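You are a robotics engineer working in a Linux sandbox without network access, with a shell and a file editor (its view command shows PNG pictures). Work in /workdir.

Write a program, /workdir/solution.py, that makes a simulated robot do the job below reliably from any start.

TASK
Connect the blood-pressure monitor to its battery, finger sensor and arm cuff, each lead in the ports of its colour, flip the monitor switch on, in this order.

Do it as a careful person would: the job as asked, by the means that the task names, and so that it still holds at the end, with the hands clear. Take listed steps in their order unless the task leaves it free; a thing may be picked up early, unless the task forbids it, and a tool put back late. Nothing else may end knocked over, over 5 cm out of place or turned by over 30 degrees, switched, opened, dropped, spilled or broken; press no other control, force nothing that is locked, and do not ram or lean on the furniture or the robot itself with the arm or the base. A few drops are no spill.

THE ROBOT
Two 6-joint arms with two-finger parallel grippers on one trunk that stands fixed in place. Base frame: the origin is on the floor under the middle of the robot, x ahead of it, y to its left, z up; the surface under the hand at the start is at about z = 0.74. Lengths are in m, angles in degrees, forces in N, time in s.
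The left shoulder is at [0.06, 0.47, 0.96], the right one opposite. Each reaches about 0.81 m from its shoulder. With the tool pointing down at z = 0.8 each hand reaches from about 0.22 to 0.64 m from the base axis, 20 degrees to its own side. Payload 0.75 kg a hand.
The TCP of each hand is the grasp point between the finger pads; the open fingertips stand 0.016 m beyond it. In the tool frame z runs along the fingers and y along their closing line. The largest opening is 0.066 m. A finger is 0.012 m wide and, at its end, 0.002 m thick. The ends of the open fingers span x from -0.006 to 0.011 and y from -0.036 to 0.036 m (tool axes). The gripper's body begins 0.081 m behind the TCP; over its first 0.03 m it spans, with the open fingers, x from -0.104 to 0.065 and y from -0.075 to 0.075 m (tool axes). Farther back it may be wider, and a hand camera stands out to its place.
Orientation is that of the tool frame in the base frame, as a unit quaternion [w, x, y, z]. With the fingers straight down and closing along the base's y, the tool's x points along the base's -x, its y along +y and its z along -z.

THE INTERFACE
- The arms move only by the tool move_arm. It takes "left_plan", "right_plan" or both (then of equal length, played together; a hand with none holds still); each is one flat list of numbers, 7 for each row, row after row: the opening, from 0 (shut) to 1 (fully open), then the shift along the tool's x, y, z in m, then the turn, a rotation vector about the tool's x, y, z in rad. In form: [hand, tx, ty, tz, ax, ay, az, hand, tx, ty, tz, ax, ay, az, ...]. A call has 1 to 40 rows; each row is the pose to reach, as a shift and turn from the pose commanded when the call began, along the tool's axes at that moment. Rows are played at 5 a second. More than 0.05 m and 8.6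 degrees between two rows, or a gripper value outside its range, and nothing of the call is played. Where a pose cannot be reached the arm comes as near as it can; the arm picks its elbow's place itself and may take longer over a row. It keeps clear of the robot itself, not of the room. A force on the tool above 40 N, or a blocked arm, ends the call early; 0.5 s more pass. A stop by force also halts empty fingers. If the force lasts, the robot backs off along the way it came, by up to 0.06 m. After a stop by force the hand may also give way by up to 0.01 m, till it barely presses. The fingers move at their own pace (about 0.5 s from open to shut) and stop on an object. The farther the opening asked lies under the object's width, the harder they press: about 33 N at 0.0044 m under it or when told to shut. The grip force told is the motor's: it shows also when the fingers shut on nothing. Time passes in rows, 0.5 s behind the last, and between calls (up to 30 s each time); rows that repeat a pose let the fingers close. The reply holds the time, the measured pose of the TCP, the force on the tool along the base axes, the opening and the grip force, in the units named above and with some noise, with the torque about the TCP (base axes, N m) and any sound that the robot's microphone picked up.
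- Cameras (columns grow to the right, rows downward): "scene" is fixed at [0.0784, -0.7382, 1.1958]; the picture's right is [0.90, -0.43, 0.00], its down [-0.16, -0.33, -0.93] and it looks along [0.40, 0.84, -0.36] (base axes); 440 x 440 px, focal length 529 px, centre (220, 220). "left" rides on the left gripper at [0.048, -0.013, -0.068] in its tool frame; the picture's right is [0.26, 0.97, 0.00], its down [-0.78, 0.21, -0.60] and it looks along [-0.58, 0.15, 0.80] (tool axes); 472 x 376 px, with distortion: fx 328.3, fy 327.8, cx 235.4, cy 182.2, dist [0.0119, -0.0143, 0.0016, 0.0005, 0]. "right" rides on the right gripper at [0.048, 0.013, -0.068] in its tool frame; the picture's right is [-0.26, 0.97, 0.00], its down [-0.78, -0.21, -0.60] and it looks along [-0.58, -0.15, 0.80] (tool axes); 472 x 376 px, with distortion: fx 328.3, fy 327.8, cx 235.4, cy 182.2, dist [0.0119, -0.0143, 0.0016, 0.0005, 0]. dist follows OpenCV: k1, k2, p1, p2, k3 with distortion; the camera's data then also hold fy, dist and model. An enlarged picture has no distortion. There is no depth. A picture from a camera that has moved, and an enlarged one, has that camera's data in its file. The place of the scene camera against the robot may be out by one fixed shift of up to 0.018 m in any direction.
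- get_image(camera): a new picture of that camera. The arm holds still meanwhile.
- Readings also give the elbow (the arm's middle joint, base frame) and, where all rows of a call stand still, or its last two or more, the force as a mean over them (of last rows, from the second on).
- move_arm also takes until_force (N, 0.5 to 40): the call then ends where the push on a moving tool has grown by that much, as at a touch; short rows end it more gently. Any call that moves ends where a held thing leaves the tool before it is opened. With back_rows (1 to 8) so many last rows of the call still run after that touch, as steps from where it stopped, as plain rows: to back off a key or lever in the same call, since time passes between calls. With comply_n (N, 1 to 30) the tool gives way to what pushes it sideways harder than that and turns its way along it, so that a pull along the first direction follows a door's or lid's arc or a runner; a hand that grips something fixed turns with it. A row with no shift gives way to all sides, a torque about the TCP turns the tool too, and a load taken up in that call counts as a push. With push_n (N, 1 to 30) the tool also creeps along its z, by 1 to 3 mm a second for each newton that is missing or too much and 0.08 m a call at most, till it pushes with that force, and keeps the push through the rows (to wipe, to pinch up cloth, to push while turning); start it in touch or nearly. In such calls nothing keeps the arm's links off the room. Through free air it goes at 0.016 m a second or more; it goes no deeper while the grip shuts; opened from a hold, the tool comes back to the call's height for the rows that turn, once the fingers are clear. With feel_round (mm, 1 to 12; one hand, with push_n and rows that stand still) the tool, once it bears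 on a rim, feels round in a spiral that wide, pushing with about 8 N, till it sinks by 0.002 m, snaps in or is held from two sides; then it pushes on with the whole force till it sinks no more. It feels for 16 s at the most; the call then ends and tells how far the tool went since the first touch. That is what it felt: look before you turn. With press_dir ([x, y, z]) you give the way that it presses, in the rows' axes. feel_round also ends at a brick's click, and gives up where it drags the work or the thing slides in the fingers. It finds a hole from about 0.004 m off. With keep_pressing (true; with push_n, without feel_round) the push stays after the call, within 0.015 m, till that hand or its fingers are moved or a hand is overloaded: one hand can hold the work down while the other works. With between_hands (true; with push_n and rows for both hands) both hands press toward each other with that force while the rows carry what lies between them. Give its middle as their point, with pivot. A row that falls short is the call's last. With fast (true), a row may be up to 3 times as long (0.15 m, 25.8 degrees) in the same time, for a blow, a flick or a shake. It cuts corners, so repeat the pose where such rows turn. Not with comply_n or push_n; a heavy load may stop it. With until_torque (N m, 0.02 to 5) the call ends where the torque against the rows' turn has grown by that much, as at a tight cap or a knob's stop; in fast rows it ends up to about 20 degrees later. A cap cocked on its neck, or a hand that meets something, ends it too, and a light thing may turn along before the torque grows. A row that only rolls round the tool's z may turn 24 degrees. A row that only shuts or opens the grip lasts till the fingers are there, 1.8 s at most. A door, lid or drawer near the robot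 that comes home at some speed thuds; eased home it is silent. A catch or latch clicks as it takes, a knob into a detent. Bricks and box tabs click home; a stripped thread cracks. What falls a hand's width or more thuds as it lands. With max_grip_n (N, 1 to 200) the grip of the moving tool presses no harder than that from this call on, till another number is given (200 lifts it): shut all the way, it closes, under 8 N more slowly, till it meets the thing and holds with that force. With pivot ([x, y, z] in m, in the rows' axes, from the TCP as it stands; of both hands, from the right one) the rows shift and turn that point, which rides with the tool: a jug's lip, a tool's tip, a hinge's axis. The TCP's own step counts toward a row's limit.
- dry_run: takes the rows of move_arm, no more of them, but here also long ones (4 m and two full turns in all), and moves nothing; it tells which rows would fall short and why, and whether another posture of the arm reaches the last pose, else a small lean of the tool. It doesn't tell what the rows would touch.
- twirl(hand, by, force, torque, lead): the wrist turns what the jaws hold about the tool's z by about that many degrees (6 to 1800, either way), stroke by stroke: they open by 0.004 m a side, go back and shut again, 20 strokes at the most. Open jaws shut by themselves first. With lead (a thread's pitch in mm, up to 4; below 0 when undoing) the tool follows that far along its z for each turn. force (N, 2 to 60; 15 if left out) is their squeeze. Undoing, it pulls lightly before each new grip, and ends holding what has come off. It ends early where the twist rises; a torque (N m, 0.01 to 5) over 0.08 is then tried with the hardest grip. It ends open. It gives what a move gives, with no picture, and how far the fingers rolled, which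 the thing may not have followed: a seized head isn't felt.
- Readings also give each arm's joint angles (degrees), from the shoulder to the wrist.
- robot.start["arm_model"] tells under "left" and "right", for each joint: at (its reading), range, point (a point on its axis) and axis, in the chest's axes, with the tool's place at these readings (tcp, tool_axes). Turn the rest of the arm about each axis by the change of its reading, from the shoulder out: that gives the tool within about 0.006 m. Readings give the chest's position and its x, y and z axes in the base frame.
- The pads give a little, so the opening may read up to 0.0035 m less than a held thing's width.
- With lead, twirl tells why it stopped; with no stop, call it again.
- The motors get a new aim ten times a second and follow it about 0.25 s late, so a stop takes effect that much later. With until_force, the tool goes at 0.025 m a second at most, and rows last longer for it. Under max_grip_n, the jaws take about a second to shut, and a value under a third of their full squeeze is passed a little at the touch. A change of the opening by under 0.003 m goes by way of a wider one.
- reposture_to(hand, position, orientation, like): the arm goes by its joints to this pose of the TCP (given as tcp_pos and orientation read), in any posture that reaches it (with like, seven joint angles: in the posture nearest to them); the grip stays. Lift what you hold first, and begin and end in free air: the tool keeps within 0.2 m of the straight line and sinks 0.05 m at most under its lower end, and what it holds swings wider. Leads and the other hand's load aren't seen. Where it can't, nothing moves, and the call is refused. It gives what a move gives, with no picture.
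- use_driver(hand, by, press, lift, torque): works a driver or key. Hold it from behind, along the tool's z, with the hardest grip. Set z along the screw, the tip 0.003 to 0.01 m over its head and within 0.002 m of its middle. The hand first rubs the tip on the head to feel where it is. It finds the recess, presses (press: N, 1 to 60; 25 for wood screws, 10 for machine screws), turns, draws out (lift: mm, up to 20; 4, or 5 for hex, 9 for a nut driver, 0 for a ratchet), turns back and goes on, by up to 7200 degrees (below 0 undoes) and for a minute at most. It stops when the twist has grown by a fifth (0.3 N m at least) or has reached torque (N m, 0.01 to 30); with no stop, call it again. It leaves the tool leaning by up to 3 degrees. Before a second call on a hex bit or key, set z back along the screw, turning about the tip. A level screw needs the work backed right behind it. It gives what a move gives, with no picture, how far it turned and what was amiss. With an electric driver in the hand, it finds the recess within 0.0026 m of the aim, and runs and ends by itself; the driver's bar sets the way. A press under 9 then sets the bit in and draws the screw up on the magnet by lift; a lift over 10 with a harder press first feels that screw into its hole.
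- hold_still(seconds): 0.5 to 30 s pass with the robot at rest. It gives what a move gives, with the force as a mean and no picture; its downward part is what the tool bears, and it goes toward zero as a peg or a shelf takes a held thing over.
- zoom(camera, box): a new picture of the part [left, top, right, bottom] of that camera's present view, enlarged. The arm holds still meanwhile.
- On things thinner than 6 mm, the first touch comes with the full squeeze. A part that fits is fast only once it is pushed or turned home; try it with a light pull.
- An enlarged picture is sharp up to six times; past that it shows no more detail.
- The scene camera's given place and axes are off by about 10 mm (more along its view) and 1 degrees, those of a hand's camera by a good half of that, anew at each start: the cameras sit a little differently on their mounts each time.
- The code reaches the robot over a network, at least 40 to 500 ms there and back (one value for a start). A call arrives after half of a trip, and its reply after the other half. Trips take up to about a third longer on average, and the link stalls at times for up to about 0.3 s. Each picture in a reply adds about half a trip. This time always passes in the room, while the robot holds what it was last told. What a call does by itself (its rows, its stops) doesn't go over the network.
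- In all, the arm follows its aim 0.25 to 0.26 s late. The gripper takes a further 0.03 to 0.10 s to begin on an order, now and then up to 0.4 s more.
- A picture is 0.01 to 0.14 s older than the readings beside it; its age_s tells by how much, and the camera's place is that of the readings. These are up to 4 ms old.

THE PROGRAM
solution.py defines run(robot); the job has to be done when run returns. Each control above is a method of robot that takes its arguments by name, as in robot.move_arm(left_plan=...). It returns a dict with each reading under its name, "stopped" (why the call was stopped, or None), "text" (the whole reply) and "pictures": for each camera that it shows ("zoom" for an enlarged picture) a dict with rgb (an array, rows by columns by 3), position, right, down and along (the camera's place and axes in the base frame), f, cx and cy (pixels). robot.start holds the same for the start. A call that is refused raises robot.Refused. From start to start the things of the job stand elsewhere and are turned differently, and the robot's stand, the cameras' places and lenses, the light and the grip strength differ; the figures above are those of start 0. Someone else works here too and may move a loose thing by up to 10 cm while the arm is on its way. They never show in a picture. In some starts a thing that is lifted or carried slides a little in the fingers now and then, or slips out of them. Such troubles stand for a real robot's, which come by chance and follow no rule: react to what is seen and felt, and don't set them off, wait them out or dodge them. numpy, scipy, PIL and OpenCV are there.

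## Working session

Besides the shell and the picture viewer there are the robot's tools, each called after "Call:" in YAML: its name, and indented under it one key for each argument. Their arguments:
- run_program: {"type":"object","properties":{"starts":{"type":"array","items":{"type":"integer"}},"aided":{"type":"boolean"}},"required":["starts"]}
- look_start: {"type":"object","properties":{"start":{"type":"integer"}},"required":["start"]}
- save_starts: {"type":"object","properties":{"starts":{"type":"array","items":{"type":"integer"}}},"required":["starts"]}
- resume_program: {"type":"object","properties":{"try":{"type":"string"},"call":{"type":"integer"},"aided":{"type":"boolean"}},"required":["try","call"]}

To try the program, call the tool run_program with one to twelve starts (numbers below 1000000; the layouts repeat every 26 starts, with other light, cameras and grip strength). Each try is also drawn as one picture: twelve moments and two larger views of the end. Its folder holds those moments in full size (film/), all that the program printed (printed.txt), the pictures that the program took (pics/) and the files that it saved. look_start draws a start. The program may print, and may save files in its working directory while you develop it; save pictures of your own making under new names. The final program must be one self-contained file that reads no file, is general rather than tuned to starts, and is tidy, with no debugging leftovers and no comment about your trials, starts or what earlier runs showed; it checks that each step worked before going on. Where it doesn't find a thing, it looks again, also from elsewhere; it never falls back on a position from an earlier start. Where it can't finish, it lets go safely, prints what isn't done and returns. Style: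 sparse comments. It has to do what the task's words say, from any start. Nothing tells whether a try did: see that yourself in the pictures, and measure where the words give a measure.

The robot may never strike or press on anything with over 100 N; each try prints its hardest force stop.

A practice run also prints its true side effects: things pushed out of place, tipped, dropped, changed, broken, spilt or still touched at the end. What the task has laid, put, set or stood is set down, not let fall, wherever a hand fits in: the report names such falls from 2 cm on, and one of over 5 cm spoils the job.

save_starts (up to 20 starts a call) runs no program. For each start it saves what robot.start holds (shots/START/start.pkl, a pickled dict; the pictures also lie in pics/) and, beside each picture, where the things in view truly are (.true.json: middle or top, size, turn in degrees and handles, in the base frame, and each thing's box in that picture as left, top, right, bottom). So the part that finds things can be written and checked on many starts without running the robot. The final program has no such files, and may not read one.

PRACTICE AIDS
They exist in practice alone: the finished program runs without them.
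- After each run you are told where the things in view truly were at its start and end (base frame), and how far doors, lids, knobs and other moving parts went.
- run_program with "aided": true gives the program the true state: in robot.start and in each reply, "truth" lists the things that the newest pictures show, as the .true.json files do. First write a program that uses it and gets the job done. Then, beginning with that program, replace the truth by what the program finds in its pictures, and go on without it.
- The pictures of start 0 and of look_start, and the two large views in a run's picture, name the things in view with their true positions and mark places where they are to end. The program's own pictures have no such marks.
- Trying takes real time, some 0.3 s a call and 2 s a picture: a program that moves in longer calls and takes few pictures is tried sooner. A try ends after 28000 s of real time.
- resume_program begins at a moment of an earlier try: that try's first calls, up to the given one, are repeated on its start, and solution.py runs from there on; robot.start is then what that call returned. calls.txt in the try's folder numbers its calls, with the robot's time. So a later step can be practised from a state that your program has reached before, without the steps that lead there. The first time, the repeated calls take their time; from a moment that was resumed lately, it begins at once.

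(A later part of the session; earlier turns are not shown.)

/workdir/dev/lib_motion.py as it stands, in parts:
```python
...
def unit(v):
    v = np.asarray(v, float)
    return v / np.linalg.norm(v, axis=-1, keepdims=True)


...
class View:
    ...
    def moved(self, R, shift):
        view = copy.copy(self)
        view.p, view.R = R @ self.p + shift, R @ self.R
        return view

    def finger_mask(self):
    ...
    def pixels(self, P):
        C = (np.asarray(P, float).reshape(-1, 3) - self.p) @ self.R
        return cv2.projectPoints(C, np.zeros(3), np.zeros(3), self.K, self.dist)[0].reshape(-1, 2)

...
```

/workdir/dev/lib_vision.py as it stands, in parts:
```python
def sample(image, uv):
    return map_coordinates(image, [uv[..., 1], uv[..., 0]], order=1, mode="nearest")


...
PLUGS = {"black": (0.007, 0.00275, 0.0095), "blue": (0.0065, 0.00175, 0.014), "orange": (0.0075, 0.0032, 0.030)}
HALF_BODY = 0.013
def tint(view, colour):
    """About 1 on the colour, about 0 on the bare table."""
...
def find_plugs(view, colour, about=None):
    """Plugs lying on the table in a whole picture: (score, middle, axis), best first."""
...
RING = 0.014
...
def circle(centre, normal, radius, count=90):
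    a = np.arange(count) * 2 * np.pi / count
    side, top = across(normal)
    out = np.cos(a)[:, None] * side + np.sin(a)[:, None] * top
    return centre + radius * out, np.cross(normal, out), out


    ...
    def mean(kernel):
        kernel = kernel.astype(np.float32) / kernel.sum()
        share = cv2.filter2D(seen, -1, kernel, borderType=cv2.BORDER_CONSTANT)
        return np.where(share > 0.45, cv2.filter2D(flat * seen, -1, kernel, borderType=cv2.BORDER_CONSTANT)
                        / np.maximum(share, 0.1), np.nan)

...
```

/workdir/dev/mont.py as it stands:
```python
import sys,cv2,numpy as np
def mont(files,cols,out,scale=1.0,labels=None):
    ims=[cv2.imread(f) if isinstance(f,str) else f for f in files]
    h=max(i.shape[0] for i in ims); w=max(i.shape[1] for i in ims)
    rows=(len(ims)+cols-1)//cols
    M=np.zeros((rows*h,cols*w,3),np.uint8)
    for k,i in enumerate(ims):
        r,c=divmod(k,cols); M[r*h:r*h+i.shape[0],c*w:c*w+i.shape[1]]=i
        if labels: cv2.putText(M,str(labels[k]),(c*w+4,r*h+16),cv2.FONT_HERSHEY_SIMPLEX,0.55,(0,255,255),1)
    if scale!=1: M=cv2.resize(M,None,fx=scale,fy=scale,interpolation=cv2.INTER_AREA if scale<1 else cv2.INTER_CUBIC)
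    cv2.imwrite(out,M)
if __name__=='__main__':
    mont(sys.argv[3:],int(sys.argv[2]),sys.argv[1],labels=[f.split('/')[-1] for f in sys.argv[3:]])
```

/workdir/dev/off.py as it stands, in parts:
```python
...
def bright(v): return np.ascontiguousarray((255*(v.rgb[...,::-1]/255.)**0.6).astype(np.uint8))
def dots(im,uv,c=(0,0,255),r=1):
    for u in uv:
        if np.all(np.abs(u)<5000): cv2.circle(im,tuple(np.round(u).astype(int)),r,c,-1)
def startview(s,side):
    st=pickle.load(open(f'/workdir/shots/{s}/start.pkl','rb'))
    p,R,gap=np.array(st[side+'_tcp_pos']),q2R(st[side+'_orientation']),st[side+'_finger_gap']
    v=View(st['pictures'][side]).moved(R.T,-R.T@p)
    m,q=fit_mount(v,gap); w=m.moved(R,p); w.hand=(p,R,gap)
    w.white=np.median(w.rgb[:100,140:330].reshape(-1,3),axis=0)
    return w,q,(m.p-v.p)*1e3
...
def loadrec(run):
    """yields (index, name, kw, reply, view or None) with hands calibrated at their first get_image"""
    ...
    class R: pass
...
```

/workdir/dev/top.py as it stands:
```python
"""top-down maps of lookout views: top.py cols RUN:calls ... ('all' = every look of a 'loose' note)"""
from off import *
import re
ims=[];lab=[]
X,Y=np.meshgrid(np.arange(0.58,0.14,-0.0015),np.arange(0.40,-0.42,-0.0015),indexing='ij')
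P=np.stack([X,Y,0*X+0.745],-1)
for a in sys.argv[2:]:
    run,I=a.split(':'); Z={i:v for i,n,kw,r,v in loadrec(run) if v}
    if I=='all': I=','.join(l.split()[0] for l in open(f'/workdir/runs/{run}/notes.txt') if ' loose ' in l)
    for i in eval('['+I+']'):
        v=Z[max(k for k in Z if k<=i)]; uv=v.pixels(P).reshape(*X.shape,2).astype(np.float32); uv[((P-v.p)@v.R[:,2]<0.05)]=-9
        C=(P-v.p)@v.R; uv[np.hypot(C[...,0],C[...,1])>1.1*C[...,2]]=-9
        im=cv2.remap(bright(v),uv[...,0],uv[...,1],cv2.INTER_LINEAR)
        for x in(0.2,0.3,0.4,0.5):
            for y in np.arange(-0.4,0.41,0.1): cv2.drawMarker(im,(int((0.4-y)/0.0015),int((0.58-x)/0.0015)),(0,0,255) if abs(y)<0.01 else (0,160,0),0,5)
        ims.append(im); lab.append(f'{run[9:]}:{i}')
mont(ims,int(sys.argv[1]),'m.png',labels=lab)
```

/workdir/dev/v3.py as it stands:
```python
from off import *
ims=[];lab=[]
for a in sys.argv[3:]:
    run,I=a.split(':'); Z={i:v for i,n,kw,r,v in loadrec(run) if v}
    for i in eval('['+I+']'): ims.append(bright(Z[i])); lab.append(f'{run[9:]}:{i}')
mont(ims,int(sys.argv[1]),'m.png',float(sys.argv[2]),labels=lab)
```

```bash
cd /workdir/dev; awk '$1>=74 && $1<=152' ../runs/031_start13/notes.txt | cut -c1-120 | head -32; echo ...; awk '$1>=228 && $1<=312' ../runs/031_start13/notes.txt | cut -c1-130 | head -44
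```

```text
 75 == black
 79 loose black 0.19 ([451, 252, 747], -11)
 79 cover 0.0
 84 port [534.  141.  784.4] [57.3 -0.3  1.3] 1.0
 86 plugs
 88 plugs
 90 plugs
 92 plugs ([458, 251, 742], -17)
 94 plugs
 94 FAILED black plug not seen
 94 == black
 98 loose black 0.25 ([452, 252, 747], -15)
 98 cover 0.0
103 port [533.9 140.7 784.6] [57.3 -0.4  1.2] 1.0
105 plugs
107 plugs
109 plugs ([458, 251, 742], -17)
111 plugs
113 plugs
113 FAILED black plug not seen
113 == black
117 loose black 0.25 ([452, 252, 747], -15)
117 cover 0.0
122 port [534.2 140.7 784.4] [57.3 -0.4  1.1] 1.0
124 plugs
126 plugs
128 plugs ([458, 251, 743], -17)
130 plugs
132 plugs
132 FAILED black plug not seen
132 == black
136 loose black 0.25 ([452, 252, 747], -16)
...
230 loose 1 [430.6  72.7] ([453, 56, 747], -31)
230 == blue
233 loose blue -0.19 ([424, -173, 747], 23) ([447, -227, 747], 22)
233 cover 0.0
238 port [518.6 -21.6 781. ] [56.9 -6.5 -0.7] 1.0
241 port [519.4 -22.8 782.7] [56.9 -6.4 -0.3] 1.0
243 plugs ([438, -188, 751], 22) ([464, -247, 747], 25)
244 plug [-12. -19.  93.] [-41.9   1.3  39.1] 68 [  3.    9.5 -10.2]
247 plug [14.8  4.5 35.9] [-41.9   0.4  39.1] 64 [-7.5 -5.1  7.1]
251 plug [ 7.4  0.5 10.1] [-41.1  -0.2  39.9] 71 [ 5.9  8.2 -6.5]
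254 plug [ 5.4 -0.3 12.2] [-41.3  -0.3  39.7] 70 [-8.4 -7.4 10.7]
254 lying [ 5.4 -0.  12.2] 43.9 0
257 held [  4.4  -0.1 -12. ] 43.4 43 0.0 11.4
261 held [  4.9  -0.3 -12.2] 43.8 40 0.0 11.4
261 track [ -1.   -7.6 -19.7] 0.0 [0. 0. 0.]
261 MISS blue
270 FAILED blue port lost from sight
270 == blue
281 blue (0.95, [551, -7, 767]) (0.97, [551, 0, 774]) (0.95, [538, -110, 768])
283 loose blue -0.19 ([425, -173, 747], 9) ([440, -221, 747], 1)
283 cover 0.0
288 port [518.7 -21.6 781.1] [56.9 -6.4 -0.7] 1.0
291 port [518.8 -22.4 782.4] [56.9 -6.4 -0.4] 1.0
293 plugs ([434, -197, 747], 7) ([451, -251, 745], 0)
294 plug [ -7.9 -26.7  93.8] [-41.4  -1.2  39.6] 71 [ 3.6 10.4 -9.3]
297 plug [10.4  1.8 37.1] [-41.7  -0.5  39.3] 72 [-6.1 -7.7  7.2]
300 plug [ 6.7  0.8 10.6] [-41.1   0.6  40. ] 68 [-5.  -9.4  8.6]
303 plug [ 5.3 -0.1 12.1] [-41.3   0.8  39.7] 68 [-8.2 -8.8 10.8]
303 lying [ 5.3 -0.  12.1] 43.9 0
306 held [  4.5  -0.2 -11.5] 43.6 43 0.0 11.5
310 held [  5.7  -0.3 -14.4] 27.7 40 0.0 11.5
310 MISS blue
```

```bash
cd /workdir/dev; grep -v "feed\|push\|track\|aim\| plug \[" ../runs/031_start19/notes.txt | awk '$1>=130 && $1<=450' | grep -v "held.* 0.0 " | cut -c1-120 | head -64
```

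```text
142 loose orange 0.02 ([408, 47, 747], -18) ([387, -7, 747], -20)
142 stow [401.2  50.8] [398.7 -72.9]
150 loose 1 [398.9  50.1] ([408, 48, 747], -19) ([387, -7, 747], -21)
150 == blue
153 loose blue -0.17 ([386, -146, 747], 29) ([420, -197, 747], 28)
153 cover 0.0
158 port [510.5  -6.1 795.2] [57.1  4.   2.1] 1.0
161 port [510.2  -5.4 793.3] [57.1  4.3  2.3] 1.0
163 plugs ([372, -143, 751], 32) ([412, -193, 754], 21)
173 lying [ 6.  0. 11.] 44.9 0
215 == blue
219 loose blue -0.2 ([425, -199, 747], -36)
219 cover 0.0
224 port [ 503.7 -125.8  795.3] [56.2 10.9  1.7] 1.0
227 port [ 503.6 -124.9  792.1] [56.2 11.1  2.1] 1.0
229 plugs ([414, -222, 758], -43)
231 plugs ([406, -217, 755], -39)
239 lying [ 5.2  0.  11.8] 45.2 0
277   straighten 2.2
279   straighten 0.2
287 == orange
292 loose orange 0.02 ([408, 46, 747], -19)
294 loose orange 0.07 ([408, 48, 747], -20)
297 loose orange -0.03 ([427, 83, 747], -14)
300 loose orange 0.26
302 loose orange 0.08 ([407, 48, 747], -20)
305 loose orange -0.08
307 loose orange -0.26
307 cover 0.0
311 port [506.5  90.  785.6] [57.2  3.4  0.2] 1.0
314 port [506.4  90.2 784.6] [57.2  3.3  0.1] 1.0
316 plugs ([399, 24, 747], -18) ([425, 82, 748], -16)
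323 lying [ 4.7 -0.  10.5] 44.2 0
326 held [  3.1   0.3 -10.2] 44.3 31 0.22 13.8
332 FAILED orange plug not clear in the fingers
332 == orange
336 loose orange 0.05 ([408, 48, 747], -20)
338 loose orange 0.1 ([408, 48, 747], -20) ([387, -6, 747], -21)
338 cover 0.0
343 port [506.7  90.7 784.8] [57.2  3.4  0.1] 1.0
345 plugs ([401, 25, 747], -20) ([428, 80, 748], -13)
347 plugs ([400, 24, 744], -19) ([419, 82, 747], -18)
355 lying [ 5.  -0.  10.2] 44.5 0
401 == orange
406 loose orange -0.01
409 loose orange 0.04
412 loose orange -0.06
414 loose orange 0.26
416 loose orange 0.08
419 loose orange -0.08
421 loose orange -0.26
421 FAILED orange plug not found
421 == orange
423 loose orange -0.01
426 loose orange 0.04
429 loose orange -0.06 ([530, 109, 747], 177)
431 DETOUR False
431 FAILED orange pose out of reach
431 == orange
435 loose orange 0.11
437 loose orange 0.16
439 loose orange 0.06
441 loose orange 0.26
443 loose orange 0.08
```

```bash
cd /workdir/dev; python3 v3.py 5 0.62 031_start13:79,86,88,92,238,241,257,261,306,310; cp m.png m1.png; python3 top.py 3 031_start19:142,292,406; cp m.png m2.png; awk '$1>=132 && $1<=230' ../runs/031_start13/notes.txt | grep "loose\|move\|port\|plugs" | cut -c1-120
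```

```text
132 plugs
136 loose black 0.25 ([452, 252, 747], -16)
141 port [534.1 140.6 784.3] [57.3 -0.4  1.1] 1.0
143 plugs ([460, 251, 742], -17)
200 loose orange 0.04 ([445, 58, 747], -35) ([418, 18, 747], -34)
203 loose -1 [421.7 -43.1] ([414, 33, 747], -40) ([446, 71, 747], -41)
207 plugs ([428, 9, 740], -37) ([462, 50, 738], -41)
215 move left [421.7 -43.1 747. ] -27 [  6.3 -18.5  -0.9]
227 loose -1 [425.  -40.8] ([417, -41, 747], -43)
230 loose 1 [430.6  72.7] ([453, 56, 747], -31)
```

View /workdir/dev/m1.png

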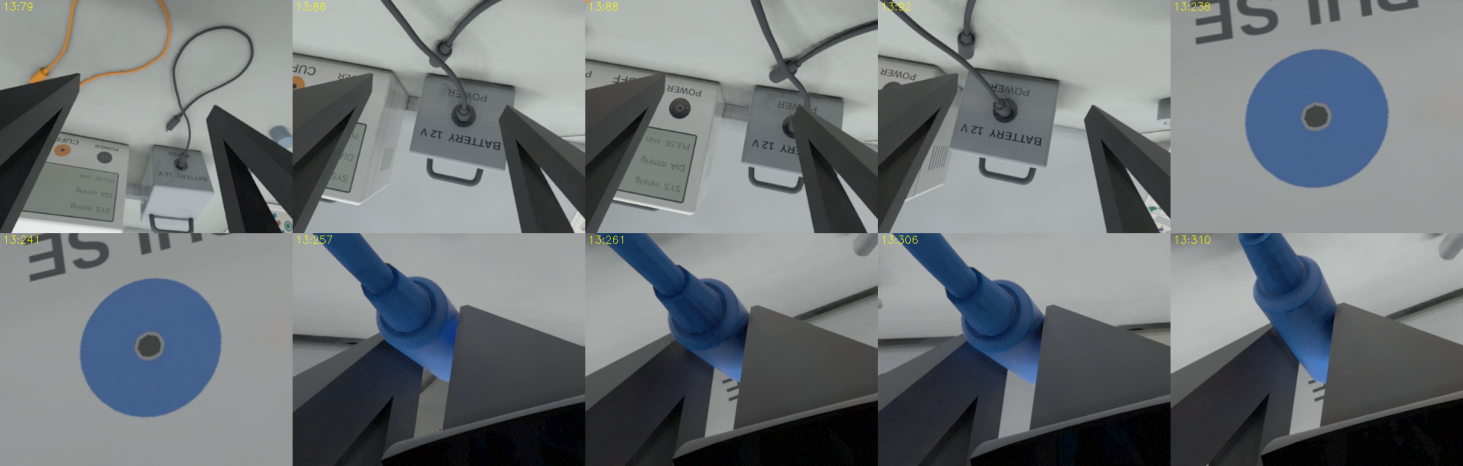

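View /workdir/dev/m2.png

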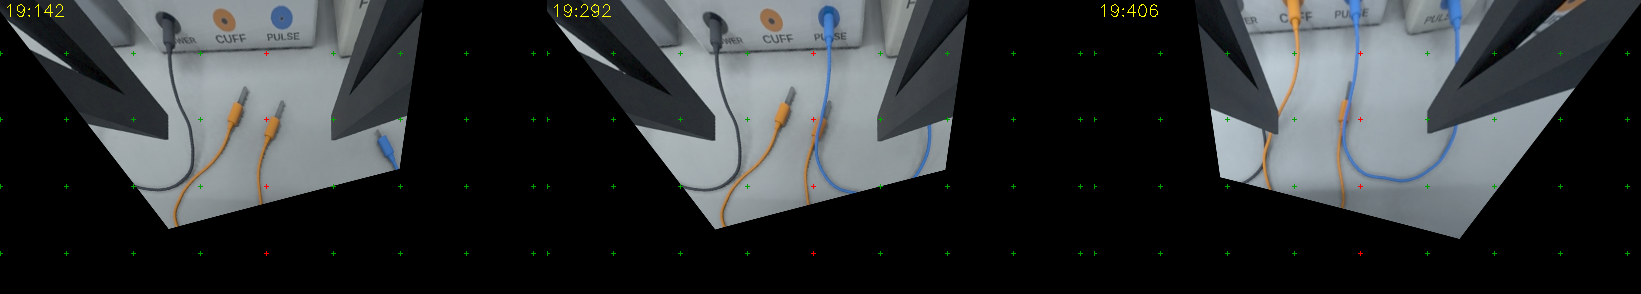

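```bash
cd /workdir/dev; cat > g5.py <<'E'
from off import *
import os
M=[]
for s in sorted(int(d) for d in os.listdir('/workdir/shots')):
    o=[]
    for side in('left','right'):
        w,q,sh=startview(s,side); p,R,_=w.hand; o.append(R.T@(w.p-p)*1e3); M.append((s,side,R.T@(w.p-p)*1e3,q))
pickle.dump(M,open('mounts.pkl','wb'))
for side in('left','right'):
    A=np.array([m[2] for m in M if m[1]==side]); print(side,len(A),A.mean(0),A.std(0),A.min(0),A.max(0))
print([(m[0],m[1][0],m[2].round().tolist()) for m in M if abs(m[2][1])>19])
L=loadrec('031_start13'); Z={i:v for i,n,kw,r,v in L if v}
for i in(86,261):
    v=Z[i]; p,R,_=v.hand; print(i,R.T@(v.p-p)*1e3)
v=Z[261]; im=bright(v); dots(im,v.pixels(circle(np.array([.5194,-.0228,.7827]),unit([56.9,-6.4,-.3]),RING)[0]))
m=v.finger_mask(); im[...,1]=np.where(m>0,np.minimum(im[...,1].astype(int)+40,255),im[...,1])
L=loadrec('031_start19'); Y={i:v for i,n,kw,r,v in L if v}; print([i for i in Y if 142<=i<=150])
for i in Y:
    if 142<=i<=150: print(i,[(round(s,2),(c*1e3).round()) for s,c,a in find_plugs(Y[i],'orange')])
mont([im,bright(Z[243])]+[bright(Y[i]) for i in Y if 143<=i<=149][:1],3,'m.png',1)
E
python3 g5.py
```

```text
left 26 [ 47.77 -12.29 -66.94] [4.22 2.53 5.85] [ 39.09 -17.14 -80.89] [ 56.39  -6.05 -54.17]
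right 26 [ 48.1   12.66 -68.71] [4.73 4.57 5.16] [ 36.99   3.27 -77.53] [ 57.    21.35 -57.96]
[(13, 'r', [39.0, 21.0, -63.0])]
86 [ 54.82 -15.56 -68.83]
261 [ 38.99  21.54 -63.11]
[142, 145, 146, 147, 150]
142 [(2.48, array([390.,  -7., 743.])), (2.48, array([413.,  50., 739.]))]
145 [(2.48, array([407.,  25., 749.]))]
146 [(2.48, array([408.,  25., 747.]))]
147 [(2.48, array([407.,  25., 748.]))]
150 [(2.48, array([389.,  -7., 743.])), (2.48, array([413.,  50., 739.]))]
```

View /workdir/dev/m.png

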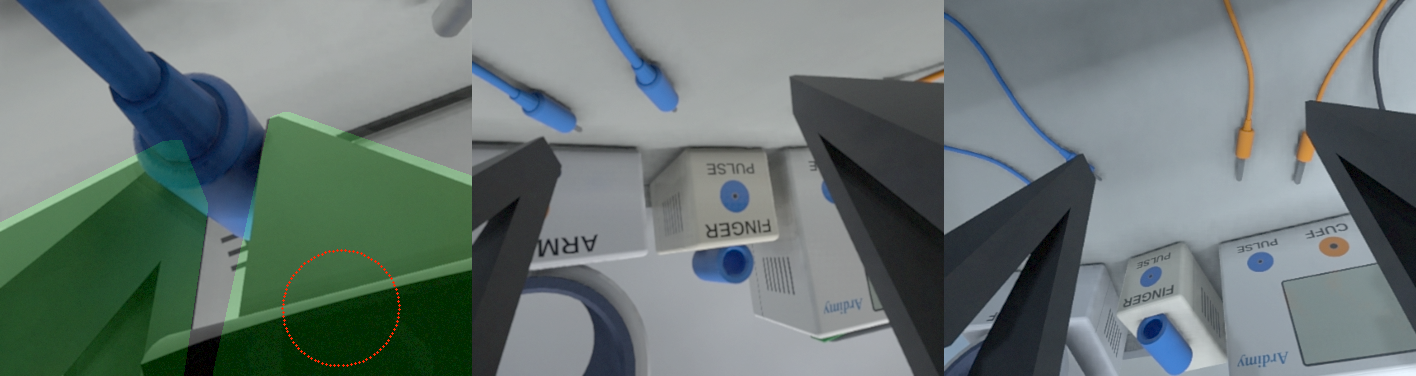

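```bash
cd /workdir/dev; head -22 ../runs/031_start13/notes.txt | grep "loose\|plugs\|port\|stow\|black" | cut -c1-120; cat > g6.py <<'E'
from off import *
v0,_,_=startview(0,'right'); p,R,_=v0.hand; v0=v0.moved(R.T,-R.T@p); a=np.array([-1,0,1])/2**.5; c=np.array([4.5,0,11.5])*1e-3
for col in PLUGS:
  print(col)
  for m in ((48,13,-68),(44,17,-66),(39,21.5,-63),(48,22,-68),(37,13,-60),(38,25,-60)):
    v=copy.copy(v0); v.p=np.array(m)*1e-3; r,_,pin=PLUGS[col]; v.hand=(np.zeros(3),np.eye(3),2*r)
    v.K=v.K.copy(); v.K[:2]*=3; v.f*=3; v.rgb=np.zeros((376*3,472*3,3),np.uint8)
    side=np.array([0,1.,0]); top=np.cross(a,side); t=np.arange(90)*np.pi/45; o=np.cos(t)[:,None]*side+np.sin(t)[:,None]*top
    v.load=np.vstack([c+k*HALF_BODY*a+r*o for k in(-1,1)]); M=v.finger_mask()
    print('  ',m,[round(float((sample(M,v.pixels(c+(HALF_BODY+pin-d)*a+RING*o))<.5).mean()),2) for d in(-.05,-.034,-.02,-.01,-.0045,0,.008)])
E
python3 g6.py
```

```text
 12 black (0.98, [522, 288, 778]) (0.62, [546, 139, 772]) (0.96, [547, 149, 772]) (0.63, [517, -53, 783]) (0.6, [551, -6
 15 loose orange 0.04 ([451, 52, 747], -31) ([418, 18, 747], -36)
 15 stow [429.2  73.9] [432.5 -46.4]
 15 == black
 17 loose black 0.22 ([473, 252, 747], 8) ([482, 193, 747], 7)
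 22 port [516.8 284.7 784. ] [57.2  3.5  0.9] 1.0
 24 plugs ([475, 192, 749], 3)
 26 plugs ([489, 191, 742], 7)
black
   (48, 13, -68) [0.34, 0.34, 0.36, 0.3, 0.27, 0.24, 0.26]
   (44, 17, -66) [0.27, 0.27, 0.28, 0.3, 0.24, 0.23, 0.23]
   (39, 21.5, -63) [0.0, 0.0, 0.1, 0.14, 0.17, 0.13, 0.14]
   (48, 22, -68) [0.08, 0.13, 0.17, 0.2, 0.21, 0.19, 0.3]
   (37, 13, -60) [0.38, 0.37, 0.37, 0.37, 0.3, 0.27, 0.23]
   (38, 25, -60) [0.0, 0.0, 0.0, 0.01, 0.06, 0.08, 0.18]
blue
   (48, 13, -68) [0.36, 0.34, 0.36, 0.31, 0.27, 0.24, 0.23]
   (44, 17, -66) [0.24, 0.24, 0.27, 0.28, 0.24, 0.23, 0.2]
   (39, 21.5, -63) [0.0, 0.0, 0.03, 0.1, 0.13, 0.14, 0.09]
   (48, 22, -68) [0.0, 0.1, 0.14, 0.18, 0.19, 0.17, 0.27]
   (37, 13, -60) [0.39, 0.37, 0.37, 0.37, 0.31, 0.27, 0.24]
   (38, 25, -60) [0.0, 0.0, 0.0, 0.0, 0.0, 0.04, 0.06]
orange
   (48, 13, -68) [0.38, 0.36, 0.36, 0.34, 0.37, 0.37, 0.37]
   (44, 17, -66) [0.29, 0.28, 0.28, 0.28, 0.29, 0.3, 0.31]
   (39, 21.5, -63) [0.0, 0.0, 0.0, 0.07, 0.09, 0.11, 0.14]
   (48, 22, -68) [0.0, 0.1, 0.13, 0.14, 0.17, 0.18, 0.2]
   (37, 13, -60) [0.47, 0.4, 0.38, 0.36, 0.36, 0.37, 0.37]
   (38, 25, -60) [0.0, 0.0, 0.0, 0.0, 0.0, 0.0, 0.01]
```

```bash
cd /workdir/dev; cat > g7.py <<'E'
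from off import *
Z={i:v for i,n,kw,r,v in loadrec('031_start13') if v}; ims=[]
for i in(24,26):
    v=Z[i]; ims+=[bright(v),cv2.cvtColor((np.clip(tint(v,'black')*2-.5,0,1)*255).astype(np.uint8),cv2.COLOR_GRAY2BGR)]
mont(ims,4,'m.png',0.7)
E
python3 g7.py
```

```text
(no output)
```

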